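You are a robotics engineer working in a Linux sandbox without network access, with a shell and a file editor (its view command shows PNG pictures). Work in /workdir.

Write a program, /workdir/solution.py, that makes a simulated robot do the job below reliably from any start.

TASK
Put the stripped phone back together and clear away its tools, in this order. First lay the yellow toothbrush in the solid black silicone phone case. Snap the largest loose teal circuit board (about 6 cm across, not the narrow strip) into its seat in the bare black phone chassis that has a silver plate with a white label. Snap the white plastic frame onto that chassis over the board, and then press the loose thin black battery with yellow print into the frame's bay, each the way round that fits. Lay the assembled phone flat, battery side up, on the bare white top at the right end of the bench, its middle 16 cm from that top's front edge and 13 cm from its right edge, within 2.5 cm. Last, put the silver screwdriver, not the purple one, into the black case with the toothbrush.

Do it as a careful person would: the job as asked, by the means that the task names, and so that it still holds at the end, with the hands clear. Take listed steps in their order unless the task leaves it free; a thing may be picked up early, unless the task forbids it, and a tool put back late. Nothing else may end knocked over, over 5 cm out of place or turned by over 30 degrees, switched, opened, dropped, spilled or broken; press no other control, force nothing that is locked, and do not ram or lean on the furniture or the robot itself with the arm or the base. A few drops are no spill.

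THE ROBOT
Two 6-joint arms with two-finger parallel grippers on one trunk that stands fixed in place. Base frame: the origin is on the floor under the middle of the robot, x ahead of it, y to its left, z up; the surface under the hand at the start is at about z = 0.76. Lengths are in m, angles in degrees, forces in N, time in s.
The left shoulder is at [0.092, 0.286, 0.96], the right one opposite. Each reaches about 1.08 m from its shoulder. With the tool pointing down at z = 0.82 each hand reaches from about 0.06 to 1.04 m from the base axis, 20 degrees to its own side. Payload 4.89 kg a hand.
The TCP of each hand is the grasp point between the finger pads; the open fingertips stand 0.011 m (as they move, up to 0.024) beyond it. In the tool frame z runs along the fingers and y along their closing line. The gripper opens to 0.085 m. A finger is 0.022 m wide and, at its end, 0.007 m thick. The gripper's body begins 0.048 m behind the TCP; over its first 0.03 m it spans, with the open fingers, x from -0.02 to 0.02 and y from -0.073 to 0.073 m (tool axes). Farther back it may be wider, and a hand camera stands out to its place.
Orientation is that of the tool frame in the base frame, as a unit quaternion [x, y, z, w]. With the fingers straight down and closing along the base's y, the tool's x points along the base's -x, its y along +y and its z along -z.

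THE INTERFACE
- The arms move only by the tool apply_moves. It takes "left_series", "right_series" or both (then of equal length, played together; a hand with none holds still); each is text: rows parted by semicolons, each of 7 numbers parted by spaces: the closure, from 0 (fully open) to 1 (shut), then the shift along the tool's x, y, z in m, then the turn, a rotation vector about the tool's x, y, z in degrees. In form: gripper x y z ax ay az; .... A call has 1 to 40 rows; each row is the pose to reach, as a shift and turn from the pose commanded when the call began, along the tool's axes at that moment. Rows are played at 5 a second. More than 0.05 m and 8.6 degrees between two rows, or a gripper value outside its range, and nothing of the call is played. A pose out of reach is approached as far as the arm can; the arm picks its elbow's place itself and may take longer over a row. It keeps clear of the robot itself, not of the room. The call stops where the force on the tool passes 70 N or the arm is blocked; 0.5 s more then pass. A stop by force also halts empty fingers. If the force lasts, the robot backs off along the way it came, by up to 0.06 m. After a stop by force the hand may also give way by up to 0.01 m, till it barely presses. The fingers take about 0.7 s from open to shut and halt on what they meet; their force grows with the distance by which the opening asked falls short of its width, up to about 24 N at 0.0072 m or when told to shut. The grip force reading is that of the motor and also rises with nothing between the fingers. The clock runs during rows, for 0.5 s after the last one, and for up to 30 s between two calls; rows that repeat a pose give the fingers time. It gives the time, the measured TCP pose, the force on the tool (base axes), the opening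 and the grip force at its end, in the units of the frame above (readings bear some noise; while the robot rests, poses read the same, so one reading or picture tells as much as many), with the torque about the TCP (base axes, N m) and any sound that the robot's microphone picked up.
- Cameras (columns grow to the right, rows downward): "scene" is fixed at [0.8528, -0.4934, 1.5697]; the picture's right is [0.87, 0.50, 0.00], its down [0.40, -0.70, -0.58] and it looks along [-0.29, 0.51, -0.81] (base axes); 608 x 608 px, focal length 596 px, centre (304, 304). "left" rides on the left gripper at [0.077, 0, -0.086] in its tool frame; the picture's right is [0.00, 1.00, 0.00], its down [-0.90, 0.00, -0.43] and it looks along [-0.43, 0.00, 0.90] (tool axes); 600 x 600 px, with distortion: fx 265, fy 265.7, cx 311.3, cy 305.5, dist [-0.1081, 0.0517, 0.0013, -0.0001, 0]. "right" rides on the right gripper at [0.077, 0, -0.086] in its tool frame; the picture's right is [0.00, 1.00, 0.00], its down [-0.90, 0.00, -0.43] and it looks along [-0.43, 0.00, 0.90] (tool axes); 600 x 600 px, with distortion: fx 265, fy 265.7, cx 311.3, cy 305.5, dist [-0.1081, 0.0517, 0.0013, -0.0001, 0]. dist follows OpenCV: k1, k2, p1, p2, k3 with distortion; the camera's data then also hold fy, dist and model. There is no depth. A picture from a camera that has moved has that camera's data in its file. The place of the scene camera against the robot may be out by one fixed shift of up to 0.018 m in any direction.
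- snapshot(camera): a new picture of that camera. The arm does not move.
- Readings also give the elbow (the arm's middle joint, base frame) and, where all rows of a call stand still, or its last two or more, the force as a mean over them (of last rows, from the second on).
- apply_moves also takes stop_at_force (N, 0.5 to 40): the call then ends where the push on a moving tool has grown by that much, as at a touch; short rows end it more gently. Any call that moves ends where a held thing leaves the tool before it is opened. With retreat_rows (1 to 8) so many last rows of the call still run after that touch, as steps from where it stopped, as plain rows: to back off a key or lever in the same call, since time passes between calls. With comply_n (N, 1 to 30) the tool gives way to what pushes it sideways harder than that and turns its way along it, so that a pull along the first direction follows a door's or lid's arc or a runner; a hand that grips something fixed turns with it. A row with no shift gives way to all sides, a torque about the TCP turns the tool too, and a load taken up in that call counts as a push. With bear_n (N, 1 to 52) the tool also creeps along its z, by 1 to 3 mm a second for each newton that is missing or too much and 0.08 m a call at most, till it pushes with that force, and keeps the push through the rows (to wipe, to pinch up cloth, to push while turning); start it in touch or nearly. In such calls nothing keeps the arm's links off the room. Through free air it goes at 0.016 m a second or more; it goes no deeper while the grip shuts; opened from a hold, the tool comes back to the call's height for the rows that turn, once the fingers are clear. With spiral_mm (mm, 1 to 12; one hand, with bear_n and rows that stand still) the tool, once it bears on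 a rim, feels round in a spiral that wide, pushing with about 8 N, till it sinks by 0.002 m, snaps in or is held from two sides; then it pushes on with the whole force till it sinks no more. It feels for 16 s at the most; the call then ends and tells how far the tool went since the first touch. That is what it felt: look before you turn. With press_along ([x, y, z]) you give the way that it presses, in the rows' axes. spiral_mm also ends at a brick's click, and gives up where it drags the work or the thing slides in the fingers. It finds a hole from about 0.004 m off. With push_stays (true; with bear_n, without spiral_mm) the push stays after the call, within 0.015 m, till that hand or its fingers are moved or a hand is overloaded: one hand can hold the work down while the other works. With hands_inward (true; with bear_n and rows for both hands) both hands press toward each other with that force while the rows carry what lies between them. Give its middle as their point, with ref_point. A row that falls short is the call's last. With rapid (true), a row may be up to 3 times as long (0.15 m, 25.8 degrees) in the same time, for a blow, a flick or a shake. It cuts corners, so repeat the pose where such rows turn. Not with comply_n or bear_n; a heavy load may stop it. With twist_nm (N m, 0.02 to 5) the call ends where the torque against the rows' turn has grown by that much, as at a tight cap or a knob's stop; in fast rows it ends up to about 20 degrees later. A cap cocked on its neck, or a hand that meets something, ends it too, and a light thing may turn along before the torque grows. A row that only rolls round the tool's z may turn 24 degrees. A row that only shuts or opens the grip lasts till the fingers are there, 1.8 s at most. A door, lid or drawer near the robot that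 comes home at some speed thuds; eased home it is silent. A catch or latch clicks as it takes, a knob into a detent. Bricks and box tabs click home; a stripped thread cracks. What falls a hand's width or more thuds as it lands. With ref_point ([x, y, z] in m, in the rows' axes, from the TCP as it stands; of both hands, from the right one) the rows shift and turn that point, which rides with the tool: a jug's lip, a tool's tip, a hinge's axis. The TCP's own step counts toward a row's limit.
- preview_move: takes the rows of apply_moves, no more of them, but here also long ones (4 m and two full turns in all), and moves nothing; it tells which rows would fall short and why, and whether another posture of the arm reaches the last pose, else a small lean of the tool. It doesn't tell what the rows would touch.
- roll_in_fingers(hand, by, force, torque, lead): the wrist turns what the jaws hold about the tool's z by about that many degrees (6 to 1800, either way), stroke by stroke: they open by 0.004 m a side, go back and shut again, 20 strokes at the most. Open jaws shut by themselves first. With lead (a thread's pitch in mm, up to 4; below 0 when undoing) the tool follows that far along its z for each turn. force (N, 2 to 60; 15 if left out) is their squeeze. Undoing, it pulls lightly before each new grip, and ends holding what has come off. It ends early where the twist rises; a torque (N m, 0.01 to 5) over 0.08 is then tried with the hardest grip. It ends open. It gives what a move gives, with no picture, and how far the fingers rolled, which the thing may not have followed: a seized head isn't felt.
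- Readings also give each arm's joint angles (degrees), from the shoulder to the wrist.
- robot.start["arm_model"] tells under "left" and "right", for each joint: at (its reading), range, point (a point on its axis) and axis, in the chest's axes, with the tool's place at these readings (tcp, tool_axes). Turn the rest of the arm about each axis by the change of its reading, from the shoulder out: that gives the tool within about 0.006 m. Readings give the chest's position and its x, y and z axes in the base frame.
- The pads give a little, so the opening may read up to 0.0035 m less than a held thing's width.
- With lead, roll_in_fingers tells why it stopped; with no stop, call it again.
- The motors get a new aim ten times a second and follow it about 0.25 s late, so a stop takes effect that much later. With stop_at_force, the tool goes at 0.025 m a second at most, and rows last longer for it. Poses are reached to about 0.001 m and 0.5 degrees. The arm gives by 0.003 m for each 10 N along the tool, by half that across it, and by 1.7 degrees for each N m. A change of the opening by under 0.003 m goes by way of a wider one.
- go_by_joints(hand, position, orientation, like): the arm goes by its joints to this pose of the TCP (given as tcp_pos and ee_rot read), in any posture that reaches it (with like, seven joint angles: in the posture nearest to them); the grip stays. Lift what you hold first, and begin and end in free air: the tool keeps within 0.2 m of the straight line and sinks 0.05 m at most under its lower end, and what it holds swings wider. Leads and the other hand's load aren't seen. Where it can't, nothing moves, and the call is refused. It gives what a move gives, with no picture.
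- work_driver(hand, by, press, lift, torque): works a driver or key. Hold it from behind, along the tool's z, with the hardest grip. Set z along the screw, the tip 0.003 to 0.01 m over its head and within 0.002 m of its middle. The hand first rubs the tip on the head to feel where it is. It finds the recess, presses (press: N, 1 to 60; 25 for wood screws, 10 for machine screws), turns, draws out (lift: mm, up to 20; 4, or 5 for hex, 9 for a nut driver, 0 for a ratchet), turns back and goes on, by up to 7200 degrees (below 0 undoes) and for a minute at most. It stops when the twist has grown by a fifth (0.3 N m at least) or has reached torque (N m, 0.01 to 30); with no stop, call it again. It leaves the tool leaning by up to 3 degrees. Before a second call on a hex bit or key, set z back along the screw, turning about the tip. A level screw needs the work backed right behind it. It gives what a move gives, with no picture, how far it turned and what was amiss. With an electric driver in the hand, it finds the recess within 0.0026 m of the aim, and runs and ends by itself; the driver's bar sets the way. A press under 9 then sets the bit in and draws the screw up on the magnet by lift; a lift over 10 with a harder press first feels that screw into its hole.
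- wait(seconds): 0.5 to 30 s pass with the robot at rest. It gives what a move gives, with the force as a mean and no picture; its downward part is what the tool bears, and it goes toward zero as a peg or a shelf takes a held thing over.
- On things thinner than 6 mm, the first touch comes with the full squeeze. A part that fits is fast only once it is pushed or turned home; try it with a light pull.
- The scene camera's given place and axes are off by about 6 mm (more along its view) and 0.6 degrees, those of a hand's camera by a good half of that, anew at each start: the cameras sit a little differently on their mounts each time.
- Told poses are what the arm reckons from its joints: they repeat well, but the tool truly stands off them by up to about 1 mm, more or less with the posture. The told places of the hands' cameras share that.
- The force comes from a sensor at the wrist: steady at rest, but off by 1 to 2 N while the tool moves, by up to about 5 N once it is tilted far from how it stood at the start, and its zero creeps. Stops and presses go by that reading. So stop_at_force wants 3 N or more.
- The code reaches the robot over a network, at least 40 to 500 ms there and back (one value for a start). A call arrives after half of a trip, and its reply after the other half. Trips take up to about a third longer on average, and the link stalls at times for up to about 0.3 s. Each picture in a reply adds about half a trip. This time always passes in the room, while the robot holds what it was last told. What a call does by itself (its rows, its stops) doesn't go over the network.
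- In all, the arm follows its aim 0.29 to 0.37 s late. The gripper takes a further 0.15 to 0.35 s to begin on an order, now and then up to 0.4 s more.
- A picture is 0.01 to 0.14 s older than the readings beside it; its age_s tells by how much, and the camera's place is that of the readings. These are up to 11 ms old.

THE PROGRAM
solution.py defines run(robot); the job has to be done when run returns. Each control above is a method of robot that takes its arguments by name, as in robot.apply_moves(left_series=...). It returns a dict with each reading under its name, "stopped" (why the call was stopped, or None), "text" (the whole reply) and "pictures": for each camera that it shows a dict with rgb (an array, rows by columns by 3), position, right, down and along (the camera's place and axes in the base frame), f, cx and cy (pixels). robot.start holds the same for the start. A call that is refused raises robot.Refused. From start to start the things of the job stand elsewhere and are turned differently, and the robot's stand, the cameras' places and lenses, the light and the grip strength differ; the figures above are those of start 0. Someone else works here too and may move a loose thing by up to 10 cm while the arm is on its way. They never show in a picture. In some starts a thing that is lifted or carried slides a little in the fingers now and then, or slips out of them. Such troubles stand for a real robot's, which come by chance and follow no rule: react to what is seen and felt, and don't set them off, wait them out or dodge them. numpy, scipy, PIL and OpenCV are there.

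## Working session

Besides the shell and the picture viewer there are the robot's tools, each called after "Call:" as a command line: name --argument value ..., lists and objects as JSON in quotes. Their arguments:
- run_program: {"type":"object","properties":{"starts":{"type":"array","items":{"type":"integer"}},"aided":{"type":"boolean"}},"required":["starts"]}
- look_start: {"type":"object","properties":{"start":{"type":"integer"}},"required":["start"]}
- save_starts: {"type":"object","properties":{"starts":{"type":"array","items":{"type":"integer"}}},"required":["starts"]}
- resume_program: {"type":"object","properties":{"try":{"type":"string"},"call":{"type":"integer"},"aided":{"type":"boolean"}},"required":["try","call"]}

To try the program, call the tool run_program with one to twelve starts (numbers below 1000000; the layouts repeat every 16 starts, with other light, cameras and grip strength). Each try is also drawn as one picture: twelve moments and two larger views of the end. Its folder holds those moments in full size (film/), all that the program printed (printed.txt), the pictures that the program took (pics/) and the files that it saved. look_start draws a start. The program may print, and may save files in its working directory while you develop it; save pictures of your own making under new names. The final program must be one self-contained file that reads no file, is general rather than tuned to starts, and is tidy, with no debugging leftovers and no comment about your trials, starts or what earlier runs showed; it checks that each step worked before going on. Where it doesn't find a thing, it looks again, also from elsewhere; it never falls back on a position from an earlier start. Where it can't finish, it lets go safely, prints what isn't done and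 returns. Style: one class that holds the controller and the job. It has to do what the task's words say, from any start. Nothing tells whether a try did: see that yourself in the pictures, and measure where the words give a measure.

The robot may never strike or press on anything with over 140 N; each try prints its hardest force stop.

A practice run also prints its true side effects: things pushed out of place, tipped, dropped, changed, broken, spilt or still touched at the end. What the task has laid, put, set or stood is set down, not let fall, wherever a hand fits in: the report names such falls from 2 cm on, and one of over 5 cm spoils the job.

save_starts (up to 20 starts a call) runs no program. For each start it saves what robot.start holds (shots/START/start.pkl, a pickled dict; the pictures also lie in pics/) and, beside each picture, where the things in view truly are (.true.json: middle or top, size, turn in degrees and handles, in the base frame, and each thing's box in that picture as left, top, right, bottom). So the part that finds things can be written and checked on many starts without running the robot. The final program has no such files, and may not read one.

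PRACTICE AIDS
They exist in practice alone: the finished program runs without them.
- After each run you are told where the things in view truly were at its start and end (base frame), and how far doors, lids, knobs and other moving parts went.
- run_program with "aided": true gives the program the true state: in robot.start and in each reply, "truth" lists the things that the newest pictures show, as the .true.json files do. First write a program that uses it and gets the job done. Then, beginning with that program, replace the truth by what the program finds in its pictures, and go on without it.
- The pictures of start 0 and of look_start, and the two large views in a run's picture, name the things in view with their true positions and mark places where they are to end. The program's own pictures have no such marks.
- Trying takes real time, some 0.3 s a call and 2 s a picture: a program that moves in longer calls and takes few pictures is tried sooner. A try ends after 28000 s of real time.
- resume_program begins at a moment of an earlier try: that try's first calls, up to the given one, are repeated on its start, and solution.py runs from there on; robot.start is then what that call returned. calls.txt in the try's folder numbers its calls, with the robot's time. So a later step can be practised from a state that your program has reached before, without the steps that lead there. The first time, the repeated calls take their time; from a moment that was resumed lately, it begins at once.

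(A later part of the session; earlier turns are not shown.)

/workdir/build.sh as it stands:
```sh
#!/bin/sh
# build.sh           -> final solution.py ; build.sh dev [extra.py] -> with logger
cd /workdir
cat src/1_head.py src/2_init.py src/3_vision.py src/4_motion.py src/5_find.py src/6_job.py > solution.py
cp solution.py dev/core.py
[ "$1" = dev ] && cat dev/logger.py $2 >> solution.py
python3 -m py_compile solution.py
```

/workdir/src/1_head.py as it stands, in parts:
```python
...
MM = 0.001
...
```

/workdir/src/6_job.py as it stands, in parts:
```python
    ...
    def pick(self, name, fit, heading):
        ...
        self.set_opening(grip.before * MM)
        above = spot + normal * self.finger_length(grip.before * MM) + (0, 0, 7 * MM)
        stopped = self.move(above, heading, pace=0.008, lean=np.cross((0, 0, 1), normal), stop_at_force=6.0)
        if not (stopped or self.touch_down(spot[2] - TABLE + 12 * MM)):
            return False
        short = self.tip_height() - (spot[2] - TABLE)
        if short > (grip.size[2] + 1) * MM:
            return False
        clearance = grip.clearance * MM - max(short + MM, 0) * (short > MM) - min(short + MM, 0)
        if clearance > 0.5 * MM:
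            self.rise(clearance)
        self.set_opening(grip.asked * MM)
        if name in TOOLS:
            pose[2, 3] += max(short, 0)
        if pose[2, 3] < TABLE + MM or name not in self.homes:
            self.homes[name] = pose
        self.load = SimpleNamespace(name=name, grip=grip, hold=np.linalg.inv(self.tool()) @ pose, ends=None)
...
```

```bash
cd /workdir; cat src/3_vision.py; cat dev/logger.py; cat dev/brief.sh; cat dev/x_balance.py
```

```text
    # ---------------------------------------------------------------- geometry

    @staticmethod
    def pose(x, y, z, yaw):
        """A level pose as a 4 x 4 matrix; yaw in degrees."""
        matrix = np.eye(4)
        matrix[:3, :3] = Rotation.from_euler("z", yaw, degrees=True).as_matrix()
        matrix[:3, 3] = x, y, z
        return matrix

    @staticmethod
    def yaw(pose):
        return math.degrees(math.atan2(pose[1, 0] - pose[0, 1], pose[0, 0] + pose[1, 1]))

    @staticmethod
    def tilt(pose):
        return math.degrees(math.acos(min(1.0, pose[2, 2])))

    @staticmethod
    def wrap(angle):
        return (angle + 180.0) % 360.0 - 180.0

    @staticmethod
    def fold(angle):
        """The same line's direction within a quarter turn of straight ahead."""
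        return (angle + 90.0) % 180.0 - 90.0

    @staticmethod
    def direction(angle):
        return np.array([math.cos(math.radians(angle)), math.sin(math.radians(angle))])

    @staticmethod
    def apart(first, second):
        """The level distance between two poses."""
        return float(np.linalg.norm(first[:2, 3] - second[:2, 3]))

    def level(self, pose, z=TABLE):
        return self.pose(pose[0, 3], pose[1, 3], z, self.yaw(pose))

    @staticmethod
    def apply(pose, points):
        return np.asarray(points, float) @ pose[:3, :3].T + pose[:3, 3]

    @staticmethod
    def nudged(pose, change):
        """The pose shifted by change[:3] and turned about its own origin by change[3:], in base axes."""
        result = pose.copy()
        result[:3, :3] = Rotation.from_rotvec(change[3:6]).as_matrix() @ pose[:3, :3]
        result[:3, 3] += change[:3]
        return result

    @staticmethod
    def difference(start, end):
        """The change that nudges one pose into another."""
        return np.r_[end[:3, 3] - start[:3, 3], Rotation.from_matrix(end[:3, :3] @ start[:3, :3].T).as_rotvec()]

    @staticmethod
    def corners(kind, numbers):
        """The corners of an outline, in m."""
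        if kind == "box":
            left, bottom, right, top, r = numbers
            centres = ((right - r, top - r), (left + r, top - r), (left + r, bottom + r), (right - r, bottom + r))
            numbers = [(x + r * math.cos(a), y + r * math.sin(a)) for k, (x, y) in enumerate(centres)
                       for a in np.linspace(k * math.pi / 2, (k + 1) * math.pi / 2, 7)]
        elif kind == "rod":
            numbers = [(r, y) for y, r in numbers] + [(-r, y) for y, r in numbers[::-1]]
        return np.array(list(numbers) + ([] if kind == "line" else [numbers[0]]), float) * MM

    def edge_model(self, pieces, tolerance=0.45, spacing=1.2 * MM):
        """Points along the outlines of a thing's pieces, with their outward normals, heights and contrasts."""
        rows = []
        for piece in pieces:
            seat, _, shape = piece.rpartition(": ")
            x, y, z = np.array(SEATS[seat] if seat else (0, 0, 0)) * MM
            for kind, numbers, upper, lower, contrast in SHAPES[shape]:
                corners = self.corners(kind, numbers) + (x, y)
                sides = np.diff(corners, axis=0)
                lengths = np.linalg.norm(sides, axis=1)
                ends = np.cumsum(lengths)
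                for s in np.arange(spacing / 2, ends[-1], spacing):
                    k = np.searchsorted(ends, s)
                    along = sides[k] / lengths[k]
                    point = corners[k + 1] - along * (ends[k] - s)
                    rows.append([*point, z + upper * MM, z + lower * MM, along[1], -along[0], ends[-1], *contrast])
        rows = np.array(rows)
        return SimpleNamespace(xy=rows[:, :2], upper=rows[:, 2], lower=rows[:, 3], worth=rows[:, 6] ** -0.5,
                               normal=np.c_[rows[:, 4:6], np.zeros(len(rows))], contrast=rows[:, 7:],
                               hole=np.all(rows[:, 7:] == CLEAR, axis=1), tolerance=tolerance * MM)

    # ---------------------------------------------------------------- pictures

    @staticmethod
    def finger_length(width):
        """How far the fingertips stand beyond the TCP at this opening; they swing on a linkage."""
        return math.sqrt(0.0575 ** 2 - (width / 2 - 0.0055) ** 2) - 0.0333

    def make_view(self, picture, tool, width, correction):
        """A picture with its corrected camera and a mask of what the gripper leaves free."""
        rgb = cv2.GaussianBlur(np.asarray(picture["rgb"], np.float32), (0, 0), 0.6)
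        view = SimpleNamespace(told=picture, tool=tool, rgb=rgb)
        self.correct(view, correction)
        view.free = np.zeros(rgb.shape[:2], np.uint8)
        view.free[4:-4, 4:-4] = 1
        tip, half = self.finger_length(width), width / 2
        self.mask_box(view, tool, (-0.03, 0.022), (-0.04, 0.04), (-0.06, -0.045))
        for side in (-1, 1):
            self.mask_box(view, tool, (-0.013, 0.013), (side * (half - 0.001), side * (half + 0.01)), (-0.03, tip + MM))
            self.mask_box(view, tool, (-0.02, 0.018), (side * (half + 0.002), side * (half + 0.03)), (-0.05, tip - 0.03))
            self.mask_box(view, tool, (-0.02, 0.02), (side * min(half, 0.028), side * 0.075), (-0.06, tip - 0.045))
        view.free[int(0.84 * len(rgb)):] = 0
        return view

    @staticmethod
    def correct(view, correction):
        """Set the view's camera from the told one and a correction (shift, turn, focal scale)."""
        told = view.told
        axes = Rotation.from_matrix(np.column_stack([told["right"], told["down"], told["along"]]))
        view.position = np.asarray(told["position"]) + axes.apply(correction[:3])
        view.axes = (axes * Rotation.from_rotvec(correction[3:6])).as_matrix()
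        view.focal = np.array([told["f"], told.get("fy", told["f"])]) * (1 + correction[6])
        view.centre = np.array([told["cx"], told["cy"]])
        view.dist = np.asarray(told.get("dist", np.zeros(5)), float)

    def mask_box(self, view, pose, xs, ys, zs):
        """Mark what a box hides in the view."""
        grid = np.stack(np.meshgrid(*(np.linspace(*span, 3) for span in (xs, ys, zs))), -1).reshape(-1, 3)
        pixels = self.project(view, self.apply(pose, grid))
        cv2.fillConvexPoly(view.free, cv2.convexHull(np.round(pixels).astype(np.int32)), 0)

    @staticmethod
    def project(view, points):
        local = (points - view.position) @ view.axes
        depth = np.maximum(local[..., 2], 1e-3)
        x, y = np.clip(local[..., 0] / depth, -2, 2), np.clip(local[..., 1] / depth, -2, 2)
        k1, k2, p1, p2, k3 = view.dist
        r2 = x * x + y * y
        radial = 1 + r2 * (k1 + r2 * (k2 + r2 * k3))
        bent = np.stack([x * radial + 2 * p1 * x * y + p2 * (r2 + 2 * x * x),
                         y * radial + p1 * (r2 + 2 * y * y) + 2 * p2 * x * y], -1)
        return bent * view.focal + view.centre

    @staticmethod
    def on_table(view, pixels):
        """Where the rays through these pixels meet the table."""
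        matrix = np.array([[view.focal[0], 0, view.centre[0]], [0, view.focal[1], view.centre[1]], [0, 0, 1]])
        flat = cv2.undistortPointsIter(np.asarray(pixels, float).reshape(-1, 1, 2), matrix, view.dist, None, None,
                                       (cv2.TERM_CRITERIA_COUNT, 12, 0)).reshape(-1, 2)
        rays = np.c_[flat, np.ones(len(flat))] @ view.axes.T
        return view.position + rays * ((TABLE - view.position[2]) / rays[:, 2:])

    @staticmethod
    def sample(image, pixels, smooth=True):
        return cv2.remap(image, pixels.astype(np.float32), None, cv2.INTER_LINEAR if smooth else cv2.INTER_NEAREST)

    def top_view(self, view, centre, count, pitch, z):
        """The plane at height z as seen from above: log colours, where they are valid, and each cell's place."""
        steps = (np.arange(count) - count // 2) * pitch
        x, y = np.meshgrid(centre[0] + steps, centre[1] + steps)
        places = np.stack([x, y, np.full_like(x, z)], -1)
        pixels = self.project(view, places)
        blur = 0.4 * pitch * view.focal[0] / (view.position[2] - z)
        rgb = cv2.GaussianBlur(view.rgb, (0, 0), blur) if blur > 0.6 else view.rgb
        valid = cv2.erode(self.sample(view.free, pixels, False), np.ones((5, 5), np.uint8)) > 0
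        return np.log(self.sample(rgb, pixels) + 12.0), valid, places

    # ---------------------------------------------------------------- finding things by their edges

    def fit(self, views, model, guess, slack=3 * MM, lift=0.3 * MM, lean=0.2):
        """Fit a model's pose to the edges near a guess, in one or more views.

        slack is how far off the guess may be; lift (m) and lean (degrees) say how freely height and tilt may
        change.  The result has the pose and, for the last view, the share of the edges in sight (seen) and the
        share of those that were found (score).
        """
        prior = 1 / np.array([0.05, 0.05, lift, math.radians(lean), math.radians(lean), 1.0])
        steps = np.diag([1e-5] * 3 + [1e-4] * 3)
        scale = views[-1].focal[0] / np.linalg.norm(guess[:3, 3] - views[-1].position)
        widest, finest = max(slack * scale, 2.5), max(2 * model.tolerance * scale, 2.0)
        change = np.zeros(6)
        for reach in np.maximum([widest, widest, widest / 2, widest / 3, 0, 0], finest):
            poses = [self.nudged(guess, change + step) for step in steps]
            slopes, offsets, weights = [], [], []
            for view in views:
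                edges = self.edges_near(view, model, self.nudged(guess, change), reach)
                use = edges.found
                moved = [self.project(view, self.apply(pose, edges.points[use])) - edges.pixels[use] for pose in poses]
                slopes.append(np.sum(np.array(moved) * edges.across[use], 2).T / np.diag(steps))
                offsets.append(edges.offset[use])
                weights.append(edges.weight[use])
            slopes, offsets, weights = np.vstack(slopes), np.hstack(offsets), np.hstack(weights)
            step = np.zeros(6)
            for _ in range(6):
                weight = weights / (1 + ((offsets - slopes @ step) / (0.25 * reach)) ** 2) / reach ** 2
                step = np.linalg.solve(slopes.T @ (slopes * weight[:, None]) + np.diag(prior ** 2),
                                       slopes.T @ (weight * offsets) - prior ** 2 * change)
            change += step
        pose = self.nudged(guess, change)
        edges = self.edges_near(views[-1], model, pose, finest + 0.5)
        hits = edges.found & edges.aligned & (np.abs(edges.offset) < finest / 2)
        score = model.worth[hits].sum() / max(model.worth[edges.visible].sum(), 0.2 * model.worth.sum())
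        return SimpleNamespace(pose=pose, seen=edges.visible.mean(), score=score, view=views[-1], model=model,
                               hits=hits, visible=edges.visible)

    def edges_near(self, view, model, pose, reach):
        """For each model point, the strongest fitting edge within reach pixels across its outline."""
        eye = (view.position - pose[:3, 3]) @ pose[:3, :3]
        facing = np.sum((eye[:2] - model.xy) * model.normal[:, :2], 1) > 0
        points = np.c_[model.xy, np.where(facing != model.hole, model.lower, model.upper)]
        pixels = self.project(view, self.apply(pose, points))
        along = self.project(view, self.apply(pose, points + 1e-4 * np.cross([0, 0, 1], model.normal))) - pixels
        along /= np.linalg.norm(along, axis=1, keepdims=True) + 1e-12
        across = np.c_[-along[:, 1], along[:, 0]]
        offsets = np.arange(-math.ceil(2 * reach) - 3, math.ceil(2 * reach) + 4) / 2
        line = pixels[:, None] + offsets[:, None] * across[:, None]
        visible = self.sample(view.free, line[:, len(offsets) // 2 - 4:len(offsets) // 2 + 5], False).all(1)
        colours = np.array([self.sample(view.rgb, line + k * along[:, None]) for k in (-1, 0, 1)]) + 12.0
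        colours = np.log(colours) if reach > 4 else colours / colours.mean((0, 2), keepdims=True)
        before, middle, after = np.einsum("snkc,nc->snk", colours, model.contrast)
        profile = (before + middle + after) / 3
        drop = profile[:, :-4] - profile[:, 4:]
        inner, left, right = drop[:, 1:-1], drop[:, :-2], drop[:, 2:]
        peaks = (inner >= left) & (inner > right) & (inner > 0.04)
        merit = peaks * np.sqrt(np.maximum(inner, 0)) * np.exp(-0.5 * (offsets[3:-3] / reach) ** 2)
        rows, best = np.arange(len(points)), merit.argmax(1)
        a, b, c = left[rows, best], inner[rows, best], right[rows, best]
        offset = offsets[3:-3][best] + 0.25 * (a - c) / np.minimum(a - 2 * b + c, -1e-6)
        aligned = np.abs(after - before)[rows, best + 3] < 0.55 * b
        return SimpleNamespace(points=points, pixels=pixels, across=across, offset=offset, aligned=aligned,
                               visible=visible, found=visible & peaks.any(1),
                               weight=np.clip(b / 0.25, 0, 1) * np.where(aligned, 1.0, 0.2))

    def proposals(self, view, model, count=6):
        """Likely poses of a model that lies on the table, from how well the edge directions agree."""
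        size, centre = 256, self.on_table(view, [view.centre - (0, 20)])[0]
        pitch = float(np.clip((view.position[2] - TABLE) / 130, 1.3 * MM, 2.4 * MM))
        log, valid, places = self.top_view(view, centre, size, pitch, TABLE + np.median(model.upper))
        channels = []
        for contrast in np.unique(model.contrast, axis=0):
            plane = cv2.GaussianBlur(log @ contrast.astype(np.float32), (0, 0), 0.8)
            slope = (cv2.Sobel(plane, -1, 1, 0) + 1j * cv2.Sobel(plane, -1, 0, 1)) / 8
            field = -slope / np.sqrt(np.abs(slope) ** 2 + 0.03 ** 2) * valid
            channels.append((np.all(model.contrast == contrast, axis=1), fft.fft2(field.astype(np.complex64))))
        points = (model.xy[:, 0] + 1j * model.xy[:, 1]) / pitch
        normals = model.normal[:, 0] + 1j * model.normal[:, 1]
        turns = int(np.clip(2 * math.pi * np.abs(points).max() / 1.5, 60, 180))
        best, best_yaw = np.full((size, size), -1.0), np.zeros((size, size))
        for angle in np.arange(turns) * 2 * math.pi / turns:
            turned = points * np.exp(1j * angle)
            rows, columns = np.round(turned.imag).astype(int) % size, np.round(turned.real).astype(int) % size
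            total = 0
            for members, spectrum in channels:
                template = np.zeros((size, size), np.complex64)
                np.add.at(template, (rows[members], columns[members]), normals[members] * np.exp(1j * angle))
                total = total + spectrum * np.conj(fft.fft2(template))
            agreement = fft.ifft2(total).real / len(points)
            best_yaw[agreement > best] = math.degrees(angle)
            best = np.maximum(best, agreement)
        found = []
        for _ in range(count):
            row, column = np.unravel_index(best.argmax(), best.shape)
            found.append(self.pose(*places[row, column, :2], TABLE, self.wrap(best_yaw[row, column])))
            best[max(row - 4, 0):row + 5, max(column - 4, 0):column + 5] = -1
        return found

    # ---------------------------------------------------------------- calibration

    def common_points(self, first, second):
        """Pixels of the same spots of the tablecloth in two views."""
        centre = np.mean([self.on_table(view, [view.centre - (0, 60)])[0] for view in (first, second)], 0)
        pitch, images, masks = 0.6 * MM, [], []
        for view in (first, second):
            log, valid, places = self.top_view(view, centre, 500, pitch, TABLE)
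            detail = cv2.GaussianBlur(log.mean(2), (0, 0), 0.6) - cv2.GaussianBlur(log.mean(2), (0, 0), 6)
            detail /= np.sqrt(cv2.GaussianBlur(detail ** 2, (0, 0), 10) + 1e-3)
            images.append(np.clip(128 + 50 * detail * valid, 0, 255).astype(np.uint8))
            masks.append(valid & (log[..., 0] - log[..., 2] > 0.12))
        shared = cv2.erode(cv2.morphologyEx((masks[0] & masks[1]).astype(np.uint8), cv2.MORPH_CLOSE, np.ones((7, 7))),
                           np.ones((17, 17)))
        start = cv2.goodFeaturesToTrack(images[0], 300, 0.03, 10, mask=shared, blockSize=9)
        if start is None:
            return np.zeros((0, 2)), np.zeros((0, 2))
        flow = dict(winSize=(21, 21), maxLevel=2)
        there, followed, error = cv2.calcOpticalFlowPyrLK(images[0], images[1], start, None, **flow)
        back = cv2.calcOpticalFlowPyrLK(images[1], images[0], there, None, **flow)[0]
        good = (followed[:, 0] > 0) & (error[:, 0] < 22) & (np.linalg.norm(back - start, axis=2)[:, 0] < 0.3)
        return tuple(self.project(view, places[0, 0] + np.pad(cells[good, 0] * pitch, ((0, 0), (0, 1))))
                     for view, cells in ((first, start), (second, there)))

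    def solve_camera(self, views):
        """The camera correction that makes the views agree on the cloth, and the misfit that is left."""
        spread = np.array([5 * MM] * 3 + [math.radians(0.6)] * 3 + [0.002])
        pairs = [(a, b) for k, a in enumerate(views) for b in views[k + 1:]]
        scaled = np.zeros(7)

        def misfit(values):
            for view in views:
                self.correct(view, values * spread)
            gaps = [(self.on_table(a, pa) - self.on_table(b, pb))[:, :2].ravel() / MM for a, b, pa, pb in spots]
            return np.concatenate(gaps + [0.1 * values] * 20)

        for tolerance in (0.6, 0.2):
            spots = [(a, b, *self.common_points(a, b)) for a, b in pairs]
            spots = [spot for spot in spots if len(spot[2]) >= 8]
            scaled = least_squares(misfit, scaled, loss="cauchy", f_scale=tolerance).x
            error = np.median(np.abs(misfit(scaled))) * MM
        return scaled * spread, error if sum(len(spot[2]) for spot in spots) >= 200 else math.inf



import functools, pickle, traceback
_print = print
print = functools.partial(print, file=open("dev.txt", "w"), flush=True)
KEYS = ('toothbrush', 'silver screwdriver', 'black silicone case', 'phone chassis', 'main circuit board', 'white phone frame', 'phone battery')
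class X(PhoneJob):
    log = []
    def desc(self, f): return 'None' if f is None else '%7.2f %7.2f %5.2f yaw %7.2f tilt %.1f seen %.2f score %.2f' % (*(f.pose[:2, 3] * 1000), (f.pose[2, 3] - TABLE) * 1000, self.yaw(f.pose), self.tilt(f.pose), f.seen, f.score)
    def play(self, shifts, turns=None, **o):
        h = self.hand
        a = self.nudged(self.aim[h], np.r_[shifts[-1], np.radians(turns[-1]) if turns is not None else np.zeros(3)])
        r = super().play(shifts, turns, **o); X.calls += 1
        n = self.now; g = self.difference(a, self.tool())
        extra = [l for l in n['text'].split('\n') if not any(l.startswith(k) for k in ('time', 'left_', 'right_', 'chest', 'left joints', 'right joints', 'truth'))]
        print('   c%d %.0f' % (X.calls, n['time']), h[0], '%.1f %.1f tip %.1f' % (*(self.tool()[:2, 3] * 1000), self.tip_height() * 1000), 'yaw %.1f' % self.heading(), 'gap %.1f %.1f %.1f %.1f' % (*(g[:3] * 1000), np.degrees(g[5])), 'w %.1f' % (self.opening() * 1000), 'Fz', n[h + '_ft_force'][2], 'g', n[h + '_finger_force'], *(o.values()), *[e[:11] + e[-60:] if e.startswith("stopped") and 'force on the tool changed' not in e else 'TOUCH' if e.startswith('stopped') else e[:200] for e in extra])
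        return r
    calls = 0
    def listen(self, reply):
        self.reply = reply
        for th in reply.get("truth") or []: self.T[th['name'] + ('(top)' if 'top' in th else '')] = th
        return super().listen(reply)
    T = {}; seen = {}
    def look(self):
        v = super().look(); X.calls += 1
        d = dict(v.told); t = self.tool()
        stack = [f.name for f in traceback.extract_stack()[:-1]]
        d.update(tcp=t[:3, 3], quat=Rotation.from_matrix(t[:3, :3]).as_quat(), w=self.opening(), name=[s for s in stack if s not in ('look_from', '<listcomp>')][-1], truth=self.reply.get('truth'), x=self.correction[self.hand], hand=self.hand,
                 load=self.load and (self.load.name, self.load.hold.copy()), known={k: p.copy() for k, p in self.known.items()})
        print('  P%d c%d %s' % (len(self.log), X.calls, d['name'])); self.log.append(d)
        for th in d['truth'] or []:
            if th['name'] in KEYS and 'centre' in th:
                old = self.seen.get(th['name']); self.seen[th['name']] = th
                if old and (np.abs(np.subtract(old['centre'], th['centre'])).max() > 0.003 or abs(old['tilt'] - th['tilt']) > 2):
                    print('TRUE', th['name'], old['centre'], old['yaw'], '->', th['centre'], th['yaw'], 'tilt', th['tilt'], 'HELD' if self.load else '')
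        return v
    def solve_camera(self, views):
        r = super().solve_camera(views); print('calib', self.hand, np.round(r[0][:3] * 1000, 2), np.round(np.degrees(r[0][3:6]), 2), round(r[0][6], 4), round(r[1] * 1000, 3)); return r
    def find_corner(self, v):
        f = super().find_corner(v); print('corner', self.desc(f)); return f
    def sightings(self, name, views, near=None):
        r = super().sightings(name, views, near); print(' sight', name, ' | '.join(self.desc(f) for f in r[:3])); return r
    def locate(self, name, hand=None):
        f = super().locate(name, hand); print('LOCATED', name, self.desc(f)); return f
    def follow(self, name, fit, view):
        f = super().follow(name, fit, view); print(' follow', name, self.desc(f)); return f
    def brush_ends(self, view):
        r = super().brush_ends(view); print(' ends', r.round(2)); return r
    def pick(self, name, fit, heading):
        r = super().pick(name, fit, heading); print('PICK', name, r); return r
    def drag(self, name, pose, target):
        print('DRAG', name, np.round((target - pose)[:2, 3] * 1000, 1), '%.1f' % self.wrap(self.yaw(target) - self.yaw(pose))); super().drag(name, pose, target)
    def check_load(self, stopped):
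        name, h0 = self.load.name, self.load.hold.copy()
        r = super().check_load(stopped)
        if r is not None:
            h = DOWN @ self.load.hold
            print(' HOLD', name, np.round(h[:3, 3] * 1000, 1), 'yaw %.1f tilt %.1f' % (self.yaw(h), self.tilt(h)), 'moved', np.round((h - DOWN @ h0)[:3, 3] * 1000, 1))
        return r
    def fit(self, views, model, guess, **k):
        f = super().fit(views, model, guess, **k)
        if traceback.extract_stack()[-2].name == 'check_load' or traceback.extract_stack()[-3].name == 'check_load': print('     load fit', self.desc(f))
        return f
def main(job): job.do()
def run(robot):
    job = X(robot)
    try: main(job)
    except BaseException: print(traceback.format_exc()); raise
    finally:
        pickle.dump(job.log, open('log.pkl', 'wb'))
        for k in ('toothbrush', 'silver screwdriver', 'black silicone case', 'phone chassis', 'main circuit board', 'white phone frame', 'phone battery'):
            if k in job.T: print('truth', k, *[job.T[k].get(q) for q in ('centre', 'yaw', 'tilt', 'foot_top_z')])
        _print(''.join(l for l in open('dev.txt') if l.startswith(('Stopped', 'The '))))
#!/bin/sh
# brief view of a run's log
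grep -E "TOUCH|snap|stopped|HOLD|^Done|^The|^Stopped|LOCATED| follow [a-z]* *[^a]|calib " $1/dev.txt | grep -v "follow alone" | cut -c1-${2:-150}


def main(job):
    job.get_bearings()
    for name, key, alongs in (("toothbrush", "toothbrush", (-20, -10, -3, 3, 10, 17)), ("screwdriver", "silver screwdriver", (2, 9, 16, 23, 30))):
        for along in alongs:
            GRIPS[name] = GRIPS[name]._replace(along=along, lift=4)
            fit = job.locate(name)
            if not job.pick(name, fit, job.fold(job.yaw(fit.pose) + 90)):
                continue
            job.rise(-0.004)
            w = job.opening()
            job.set_opening(w - 0.0004)
            job.rise(0.018, pace=0.002)
            job.play(np.zeros((10, 3)))
            job.look()
            t = job.seen[key]
            print('BAL', name, along, 'w %.1f' % (w * 1000), 'g', job.now['right_finger_force'], 'P%d' % (len(job.log) - 1), t['centre'], t['tilt'], t['foot_top_z'], 'tip %.1f' % (job.tip_height() * 1000))
            job.rise(-0.017, pace=0.002)
            job.release()
```

```bash
cd /workdir; python3 - <<'E'
p='src/6_job.py'
s=open(p).read()
s=s.replace("clearance = grip.clearance * MM - max(short + MM, 0) * (short > MM) - min(short + MM, 0)","clearance = grip.clearance * MM - (short + MM if abs(short) > MM else 0)")
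open(p,'w').write(s)
E
./build.sh dev
```

```text
(no output)
```

Call:
run_program --starts '[1,5,10,12,13,14]' --aided true

```text
start 1: the program ran to its end; ended at 444 s after 214 calls; force stops 0; side effects: none; picture: runs/014_start1/film.png
truly, at the start (base frame, m): toothbrush middle [0.466, 0.069, 0.768], turned 30.0 degrees; black silicone case top [0.757, -0.086, 0.764], turned 140.0 degrees; phone chassis middle [0.75, 0.165, 0.763], turned -91.0 degrees; white side top top [0.66, -0.235, 0.76], turned -90.0 degrees; silver screwdriver middle [0.697, -0.044, 0.765], turned -63.0 degrees; spray button middle [0.809, -0.247, 0.963], slid to -0.0 (shut 0.0, open 0.005); large phone battery middle [0.682, 0.421, 0.783], turned -94.0 degrees; white spray head middle [0.809, -0.247, 0.857], turned -90.0 degrees; opened smartphone middle [0.693, 0.418, 0.782], turned -94.0 degrees; white tablet middle [0.69, 0.425, 0.773], turned -95.0 degrees; black tablet middle [0.703, 0.415, 0.764], turned -93.0 degrees; clear spray bottle middle [0.809, -0.247, 0.85], turned -90.0 degrees; small charging plug middle [0.677, -0.084, 0.763], turned 123.0 degrees; white phone frame middle [0.6, 0.24, 0.764], turned -90.0 degrees; phone battery middle [0.79, 0.24, 0.762], turned -90.0 degrees; black silicone case middle [0.757, -0.086, 0.768], turned 140.0 degrees
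truly, at the end (base frame, m): toothbrush middle [0.751, -0.111, 0.775], turned 51.0 degrees; black silicone case top [0.757, -0.086, 0.764], turned 140.0 degrees; phone chassis middle [0.735, 0.12, 0.763], turned -71.0 degrees; white side top top [0.66, -0.235, 0.76], turned -90.0 degrees; silver screwdriver middle [0.697, -0.044, 0.765], turned -63.0 degrees; large phone battery middle [0.682, 0.421, 0.783], turned -94.0 degrees; white tablet middle [0.69, 0.425, 0.773], turned -95.0 degrees; opened smartphone middle [0.693, 0.418, 0.782], turned -94.0 degrees; steel screw tray middle [0.575, 0.67, 0.766], turned -86.0 degrees; black tablet middle [0.703, 0.415, 0.764], turned -93.0 degrees; white phone frame middle [0.6, 0.24, 0.764], turned -90.0 degrees; side power key middle [0.63, 0.205, 0.763], slid to -0.0 (shut 0.0, open 0.0); purple screwdriver middle [0.445, 0.776, 0.765], turned -86.0 degrees; purple screwdriver swivel cap middle [0.497, 0.783, 0.767], turned to 0.1 degrees (shut 0.0, open 360.0); tiny phone screw middle [0.71, 0.201, 0.761], turned 110.0 degrees
truly, parts that move: spray button slides from 0 (shut) to 5 (open) mm: -0 at the start, -0 to -0 on the way, -0 at the end; silver screwdriver swivel cap turns from 0 (shut) to 360 (open) degrees: -0 at the start, -0 to -0 on the way, -0 at the end; phone star key slides from 0 (shut) to 1 (open) mm: -0 at the start, -0 to -0 on the way, -0 at the end; phone seven key slides from 0 (shut) to 1 (open) mm: -0 at the start, -0 to -0 on the way, -0 at the end; phone four key slides from 0 (shut) to 1 (open) mm: -0 at the start, -0 to -0 on the way, -0 at the end; phone one key slides from 0 (shut) to 1 (open) mm: -0 at the start, -0 to -0 on the way, -0 at the end; home key flex turns from 0 (shut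) to 80 (open) degrees: 0 at the start, 0 to 0 on the way, 0 at the end; side power key slides from 0 (shut) to 0 (open) mm: -0 at the start, -0 to -0 on the way, -0 at the end
The board was lost.
The board was lost.
The board was lost.
The board was lost.
The board was lost.
The board was lost.
The board was lost.
The board was lost.
Stopped, because the board did not snap in. Not done: snap the board into the chassis; snap the frame onto the chassis; press the battery into its bay; lay the phone on the white top; put the screwdriver in the case

start 5: the program ran to its end; ended at 555 s after 264 calls; force stops 0; side effects: none; picture: runs/014_start5/film.png
truly, at the start (base frame, m): toothbrush middle [0.579, -0.024, 0.768], turned 19.0 degrees; black silicone case top [0.807, -0.086, 0.764], turned 140.0 degrees; phone chassis middle [0.793, 0.119, 0.763], turned -91.0 degrees; white side top top [0.71, -0.235, 0.76], turned -90.0 degrees; silver screwdriver middle [0.747, -0.044, 0.765], turned -63.0 degrees; large phone battery middle [0.732, 0.421, 0.783], turned -94.0 degrees; opened smartphone middle [0.743, 0.418, 0.782], turned -94.0 degrees; white tablet middle [0.74, 0.425, 0.773], turned -95.0 degrees; black tablet middle [0.753, 0.415, 0.764], turned -93.0 degrees; white phone frame middle [0.65, 0.24, 0.764], turned -90.0 degrees; phone battery middle [0.84, 0.24, 0.762], turned -90.0 degrees; spray button middle [0.859, -0.247, 0.963], slid to -0.0 (shut 0.0, open 0.005); small charging plug middle [0.727, -0.084, 0.763], turned 123.0 degrees; white spray head middle [0.859, -0.247, 0.857], turned -90.0 degrees; steel screw tray middle [0.625, 0.67, 0.766], turned -86.0 degrees; purple wire middle [0.874, 0.606, 0.762]
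truly, at the end (base frame, m): toothbrush middle [0.803, -0.113, 0.775], turned 49.0 degrees; black silicone case top [0.809, -0.086, 0.763], turned 139.0 degrees; phone chassis middle [0.718, -0.239, 0.763], turned -90.0 degrees; white side top top [0.71, -0.235, 0.76], turned -90.0 degrees; silver screwdriver middle [0.795, -0.083, 0.768], turned -47.0 degrees; large phone battery middle [0.732, 0.421, 0.783], turned -94.0 degrees; steel screw tray middle [0.625, 0.67, 0.766], turned -86.0 degrees; white tablet middle [0.74, 0.425, 0.773], turned -95.0 degrees; opened smartphone middle [0.743, 0.418, 0.782], turned -94.0 degrees; black tablet middle [0.753, 0.415, 0.764], turned -93.0 degrees; purple screwdriver middle [0.495, 0.776, 0.765], turned -86.0 degrees; purple screwdriver swivel cap middle [0.547, 0.783, 0.767], turned to 0.1 degrees (shut 0.0, open 360.0)
truly, parts that move: spray button slides from 0 (shut) to 5 (open) mm: -0 at the start, -0 to -0 on the way, -0 at the end; silver screwdriver swivel cap turns from 0 (shut) to 360 (open) degrees: -0 at the start, -0.5 to 4.5 on the way, -0.5 at the end; phone star key slides from 0 (shut) to 1 (open) mm: -0 at the start, -0 to -0 on the way, -0 at the end; phone seven key slides from 0 (shut) to 1 (open) mm: -0 at the start, -0 to -0 on the way, -0 at the end; phone four key slides from 0 (shut) to 1 (open) mm: -0 at the start, -0 to -0 on the way, -0 at the end; phone one key slides from 0 (shut) to 1 (open) mm: -0 at the start, -0 to -0 on the way, -0 at the end; home key flex turns from 0 (shut) to 80 (open) degrees: 0 at the start, 0 to 0 on the way, 0 at the end; side power key slides from 0 (shut) to 0 (open) mm: -0 at the start, -0 to -0 on the way, -0 at the end
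The board was lost.
The board was lost.
The board was lost.

start 10: the program ran to its end; ended at 403 s after 210 calls; force stops 0; side effects: none; picture: runs/014_start10/film.png
truly, at the start (base frame, m): toothbrush middle [0.578, 0.121, 0.768], turned -109.0 degrees; black silicone case top [0.857, -0.136, 0.764], turned 140.0 degrees; phone chassis middle [0.778, 0.104, 0.763], turned -91.0 degrees; white side top top [0.76, -0.285, 0.76], turned -90.0 degrees; silver screwdriver middle [0.797, -0.094, 0.765], turned -63.0 degrees; spray button middle [0.909, -0.297, 0.963], slid to -0.0 (shut 0.0, open 0.005); white spray head middle [0.909, -0.297, 0.857], turned -90.0 degrees; clear spray bottle middle [0.909, -0.297, 0.85], turned -90.0 degrees; small charging plug middle [0.777, -0.134, 0.763], turned 123.0 degrees; white phone frame middle [0.7, 0.19, 0.764], turned -90.0 degrees; black silicone case middle [0.856, -0.136, 0.768], turned 140.0 degrees; large phone battery middle [0.782, 0.371, 0.783], turned -94.0 degrees; opened smartphone middle [0.793, 0.368, 0.782], turned -94.0 degrees; white tablet middle [0.79, 0.375, 0.773], turned -95.0 degrees; silver screwdriver swivel cap middle [0.847, -0.063, 0.766], turned to -0.0 degrees (shut 0.0, open 360.0); black tablet middle [0.803, 0.365, 0.764], turned -93.0 degrees
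truly, at the end (base frame, m): toothbrush middle [0.882, -0.127, 0.776], turned -131.0 degrees; black silicone case top [0.858, -0.136, 0.764], turned 140.0 degrees; phone chassis middle [0.768, -0.289, 0.763], turned -90.0 degrees; white side top top [0.76, -0.285, 0.76], turned -90.0 degrees; silver screwdriver middle [0.844, -0.131, 0.769], turned -48.0 degrees; large phone battery middle [0.782, 0.371, 0.783], turned -94.0 degrees; white tablet middle [0.79, 0.375, 0.773], turned -95.0 degrees; opened smartphone middle [0.793, 0.368, 0.782], turned -94.0 degrees; black tablet middle [0.803, 0.365, 0.764], turned -93.0 degrees
truly, parts that move: spray button slides from 0 (shut) to 5 (open) mm: -0 at the start, -0 to -0 on the way, -0 at the end; silver screwdriver swivel cap turns from 0 (shut) to 360 (open) degrees: -0 at the start, -0.2 to 2.4 on the way, 0 at the end; phone star key slides from 0 (shut) to 1 (open) mm: -0 at the start, -0 to -0 on the way, -0 at the end; phone seven key slides from 0 (shut) to 1 (open) mm: -0 at the start, -0 to -0 on the way, -0 at the end; phone zero key slides from 0 (shut) to 1 (open) mm: -0 at the start, -0 to -0 on the way, -0 at the end; home key flex turns from 0 (shut) to 80 (open) degrees: 0 at the start, 0 to 0 on the way, 0 at the end; side power key slides from 0 (shut) to 0 (open) mm: -0 at the start, -0 to -0 on the way, -0 at the end; home key flex turns from 0 (shut) to 80 (open) degrees: 0 at the start, 0 to 0 on the way, 0 at the end

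start 12: the program ran to its end; ended at 403 s after 203 calls; force stops 0; side effects: none; picture: runs/014_start12/film.png
truly, at the start (base frame, m): toothbrush middle [0.671, -0.046, 0.768], turned -102.0 degrees; black silicone case top [0.857, -0.086, 0.764], turned 140.0 degrees; phone chassis middle [0.767, 0.151, 0.763], turned -91.0 degrees; white side top top [0.76, -0.235, 0.76], turned -90.0 degrees; silver screwdriver middle [0.797, -0.044, 0.765], turned -63.0 degrees; spray button middle [0.909, -0.247, 0.963], slid to -0.0 (shut 0.0, open 0.005); white spray head middle [0.909, -0.247, 0.857], turned -90.0 degrees; clear spray bottle middle [0.909, -0.247, 0.85], turned -90.0 degrees; white phone frame middle [0.7, 0.24, 0.764], turned -90.0 degrees; main circuit board middle [0.741, 0.081, 0.761], turned -91.0 degrees; small charging plug middle [0.777, -0.084, 0.763], turned 123.0 degrees; phone star key middle [0.946, -0.176, 0.772], slid to -0.0 (shut 0.0, open 0.001); large phone battery middle [0.782, 0.421, 0.783], turned -94.0 degrees; phone zero key middle [0.957, -0.186, 0.772], slid to -0.0 (shut 0.0, open 0.001); phone seven key middle [0.952, -0.169, 0.772], slid to -0.0 (shut 0.0, open 0.001); phone hash key middle [0.968, -0.195, 0.772], slid to -0.0 (shut 0.0, open 0.001)
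truly, at the end (base frame, m): toothbrush middle [0.882, -0.077, 0.776], turned -129.0 degrees; black silicone case top [0.858, -0.085, 0.764], turned 141.0 degrees; phone chassis middle [0.769, -0.24, 0.763], turned -90.0 degrees; white side top top [0.76, -0.235, 0.76], turned -90.0 degrees; silver screwdriver middle [0.843, -0.081, 0.769], turned -47.0 degrees; large phone battery middle [0.782, 0.421, 0.783], turned -94.0 degrees; white tablet middle [0.79, 0.425, 0.773], turned -95.0 degrees; opened smartphone middle [0.793, 0.418, 0.782], turned -94.0 degrees; black tablet middle [0.803, 0.415, 0.764], turned -93.0 degrees
truly, parts that move: spray button slides from 0 (shut) to 5 (open) mm: -0 at the start, -0 to -0 on the way, -0 at the end; phone star key slides from 0 (shut) to 1 (open) mm: -0 at the start, -0 to -0 on the way, -0 at the end; phone zero key slides from 0 (shut) to 1 (open) mm: -0 at the start, -0 to -0 on the way, -0 at the end; phone seven key slides from 0 (shut) to 1 (open) mm: -0 at the start, -0 to -0 on the way, -0 at the end; phone hash key slides from 0 (shut) to 1 (open) mm: -0 at the start, -0 to -0 on the way, -0 at the end; phone eight key slides from 0 (shut) to 1 (open) mm: -0 at the start, -0 to -0 on the way, -0 at the end; phone nine key slides from 0 (shut) to 1 (open) mm: -0 at the start, -0 to -0 on the way, -0 at the end; silver screwdriver swivel cap turns from 0 (shut) to 360 (open) degrees: -0 at the start, -0.1 to 2.4 on the way, -0.1 at the end

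start 13: the program ran to its end; ended at 449 s after 215 calls; force stops 0; side effects: none; picture: runs/014_start13/film.png
truly, at the start (base frame, m): toothbrush middle [0.579, 0.107, 0.768], turned 89.0 degrees; black silicone case top [0.757, -0.036, 0.764], turned 140.0 degrees; phone chassis middle [0.756, 0.205, 0.763], turned -91.0 degrees; white side top top [0.66, -0.185, 0.76], turned -90.0 degrees; silver screwdriver middle [0.697, 0.006, 0.765], turned -63.0 degrees; spray button middle [0.809, -0.197, 0.963], slid to -0.0 (shut 0.0, open 0.005); white spray head middle [0.809, -0.197, 0.857], turned -90.0 degrees; clear spray bottle middle [0.809, -0.197, 0.85], turned -90.0 degrees; large phone battery middle [0.682, 0.471, 0.783], turned -94.0 degrees; opened smartphone middle [0.693, 0.468, 0.782], turned -94.0 degrees; white tablet middle [0.69, 0.475, 0.773], turned -95.0 degrees; black tablet middle [0.703, 0.465, 0.764], turned -93.0 degrees; white phone frame middle [0.6, 0.29, 0.764], turned -90.0 degrees; phone star key middle [0.846, -0.126, 0.772], slid to -0.0 (shut 0.0, open 0.001); phone zero key middle [0.857, -0.136, 0.772], slid to -0.0 (shut 0.0, open 0.001); phone battery middle [0.79, 0.29, 0.762], turned -90.0 degrees
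truly, at the end (base frame, m): toothbrush middle [0.756, -0.063, 0.775], turned 49.0 degrees; black silicone case top [0.76, -0.036, 0.764], turned 139.0 degrees; phone chassis middle [0.666, -0.192, 0.763], turned -90.0 degrees; white side top top [0.66, -0.185, 0.76], turned -90.0 degrees; silver screwdriver middle [0.747, -0.033, 0.769], turned -42.0 degrees
truly, parts that move: spray button slides from 0 (shut) to 5 (open) mm: -0 at the start, -0 to -0 on the way, -0 at the end; phone star key slides from 0 (shut) to 1 (open) mm: -0 at the start, -0 to -0 on the way, -0 at the end; phone zero key slides from 0 (shut) to 1 (open) mm: -0 at the start, -0 to -0 on the way, -0 at the end; phone hash key slides from 0 (shut) to 1 (open) mm: -0 at the start, -0 to -0 on the way, -0 at the end; phone seven key slides from 0 (shut) to 1 (open) mm: -0 at the start, -0 to -0 on the way, -0 at the end; silver screwdriver swivel cap turns from 0 (shut) to 360 (open) degrees: -0 at the start, -31.1 to -0 on the way, -31.1 at the end; home key flex turns from 0 (shut) to 80 (open) degrees: 0 at the start, 0 to 0 on the way, 0 at the end; home key flex turns from 0 (shut) to 80 (open) degrees: 0 at the start, 0 to 0 on the way, 0 at the end
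The board was lost.

start 14: the program ran to its end; ended at 520 s after 255 calls; force stops 0; side effects: none; picture: runs/014_start14/film.png
truly, at the start (base frame, m): toothbrush middle [0.548, 0.02, 0.768], turned -81.0 degrees; black silicone case top [0.807, -0.086, 0.764], turned 141.0 degrees; phone chassis middle [0.812, 0.11, 0.763], turned -90.0 degrees; white side top top [0.71, -0.235, 0.76], turned -90.0 degrees; silver screwdriver middle [0.747, -0.044, 0.765], turned -63.0 degrees; white phone frame middle [0.65, 0.24, 0.764], turned -90.0 degrees; large phone battery middle [0.732, 0.421, 0.783], turned -93.0 degrees; opened smartphone middle [0.743, 0.419, 0.782], turned -93.0 degrees; white tablet middle [0.739, 0.426, 0.773], turned -95.0 degrees; black tablet middle [0.752, 0.416, 0.764], turned -93.0 degrees; main circuit board middle [0.691, 0.082, 0.761], turned -91.0 degrees; phone battery middle [0.84, 0.24, 0.762], turned -90.0 degrees; spray button middle [0.859, -0.247, 0.963], slid to -0.0 (shut 0.0, open 0.005); white spray head middle [0.859, -0.247, 0.857], turned -90.0 degrees; charging port board middle [0.759, 0.033, 0.761], turned -112.0 degrees; small charging plug middle [0.727, -0.084, 0.763], turned 123.0 degrees
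truly, at the end (base frame, m): toothbrush middle [0.803, -0.113, 0.775], turned 50.0 degrees; black silicone case top [0.808, -0.086, 0.764], turned 140.0 degrees; phone chassis middle [0.719, -0.238, 0.763], turned -90.0 degrees; white side top top [0.71, -0.235, 0.76], turned -90.0 degrees; silver screwdriver middle [0.794, -0.082, 0.769], turned -47.0 degrees; large phone battery middle [0.732, 0.421, 0.783], turned -93.0 degrees; steel screw tray middle [0.625, 0.67, 0.766], turned -86.0 degrees; white tablet middle [0.739, 0.426, 0.773], turned -95.0 degrees; opened smartphone middle [0.743, 0.419, 0.782], turned -93.0 degrees; black tablet middle [0.752, 0.416, 0.764], turned -93.0 degrees; purple screwdriver middle [0.494, 0.776, 0.765], turned -86.0 degrees; purple screwdriver swivel cap middle [0.547, 0.783, 0.767], turned to 0.1 degrees (shut 0.0, open 360.0)
truly, parts that move: spray button slides from 0 (shut) to 5 (open) mm: -0 at the start, -0 to -0 on the way, -0 at the end; silver screwdriver swivel cap turns from 0 (shut) to 360 (open) degrees: -0 at the start, -0.3 to 0.3 on the way, 0 at the end; phone star key slides from 0 (shut) to 1 (open) mm: -0 at the start, -0 to -0 on the way, -0 at the end; phone seven key slides from 0 (shut) to 1 (open) mm: -0 at the start, -0 to -0 on the way, -0 at the end; phone four key slides from 0 (shut) to 1 (open) mm: -0 at the start, -0 to -0 on the way, -0 at the end; phone one key slides from 0 (shut) to 1 (open) mm: -0 at the start, -0 to -0 on the way, -0 at the end; side power key slides from 0 (shut) to 0 (open) mm: -0 at the start, -0 to -0 on the way, -0 at the end; phone call key slides from 0 (shut) to 1 (open) mm: -0 at the start, -0 to -0 on the way, -0 at the end
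The board was lost.
The battery was lost.
```

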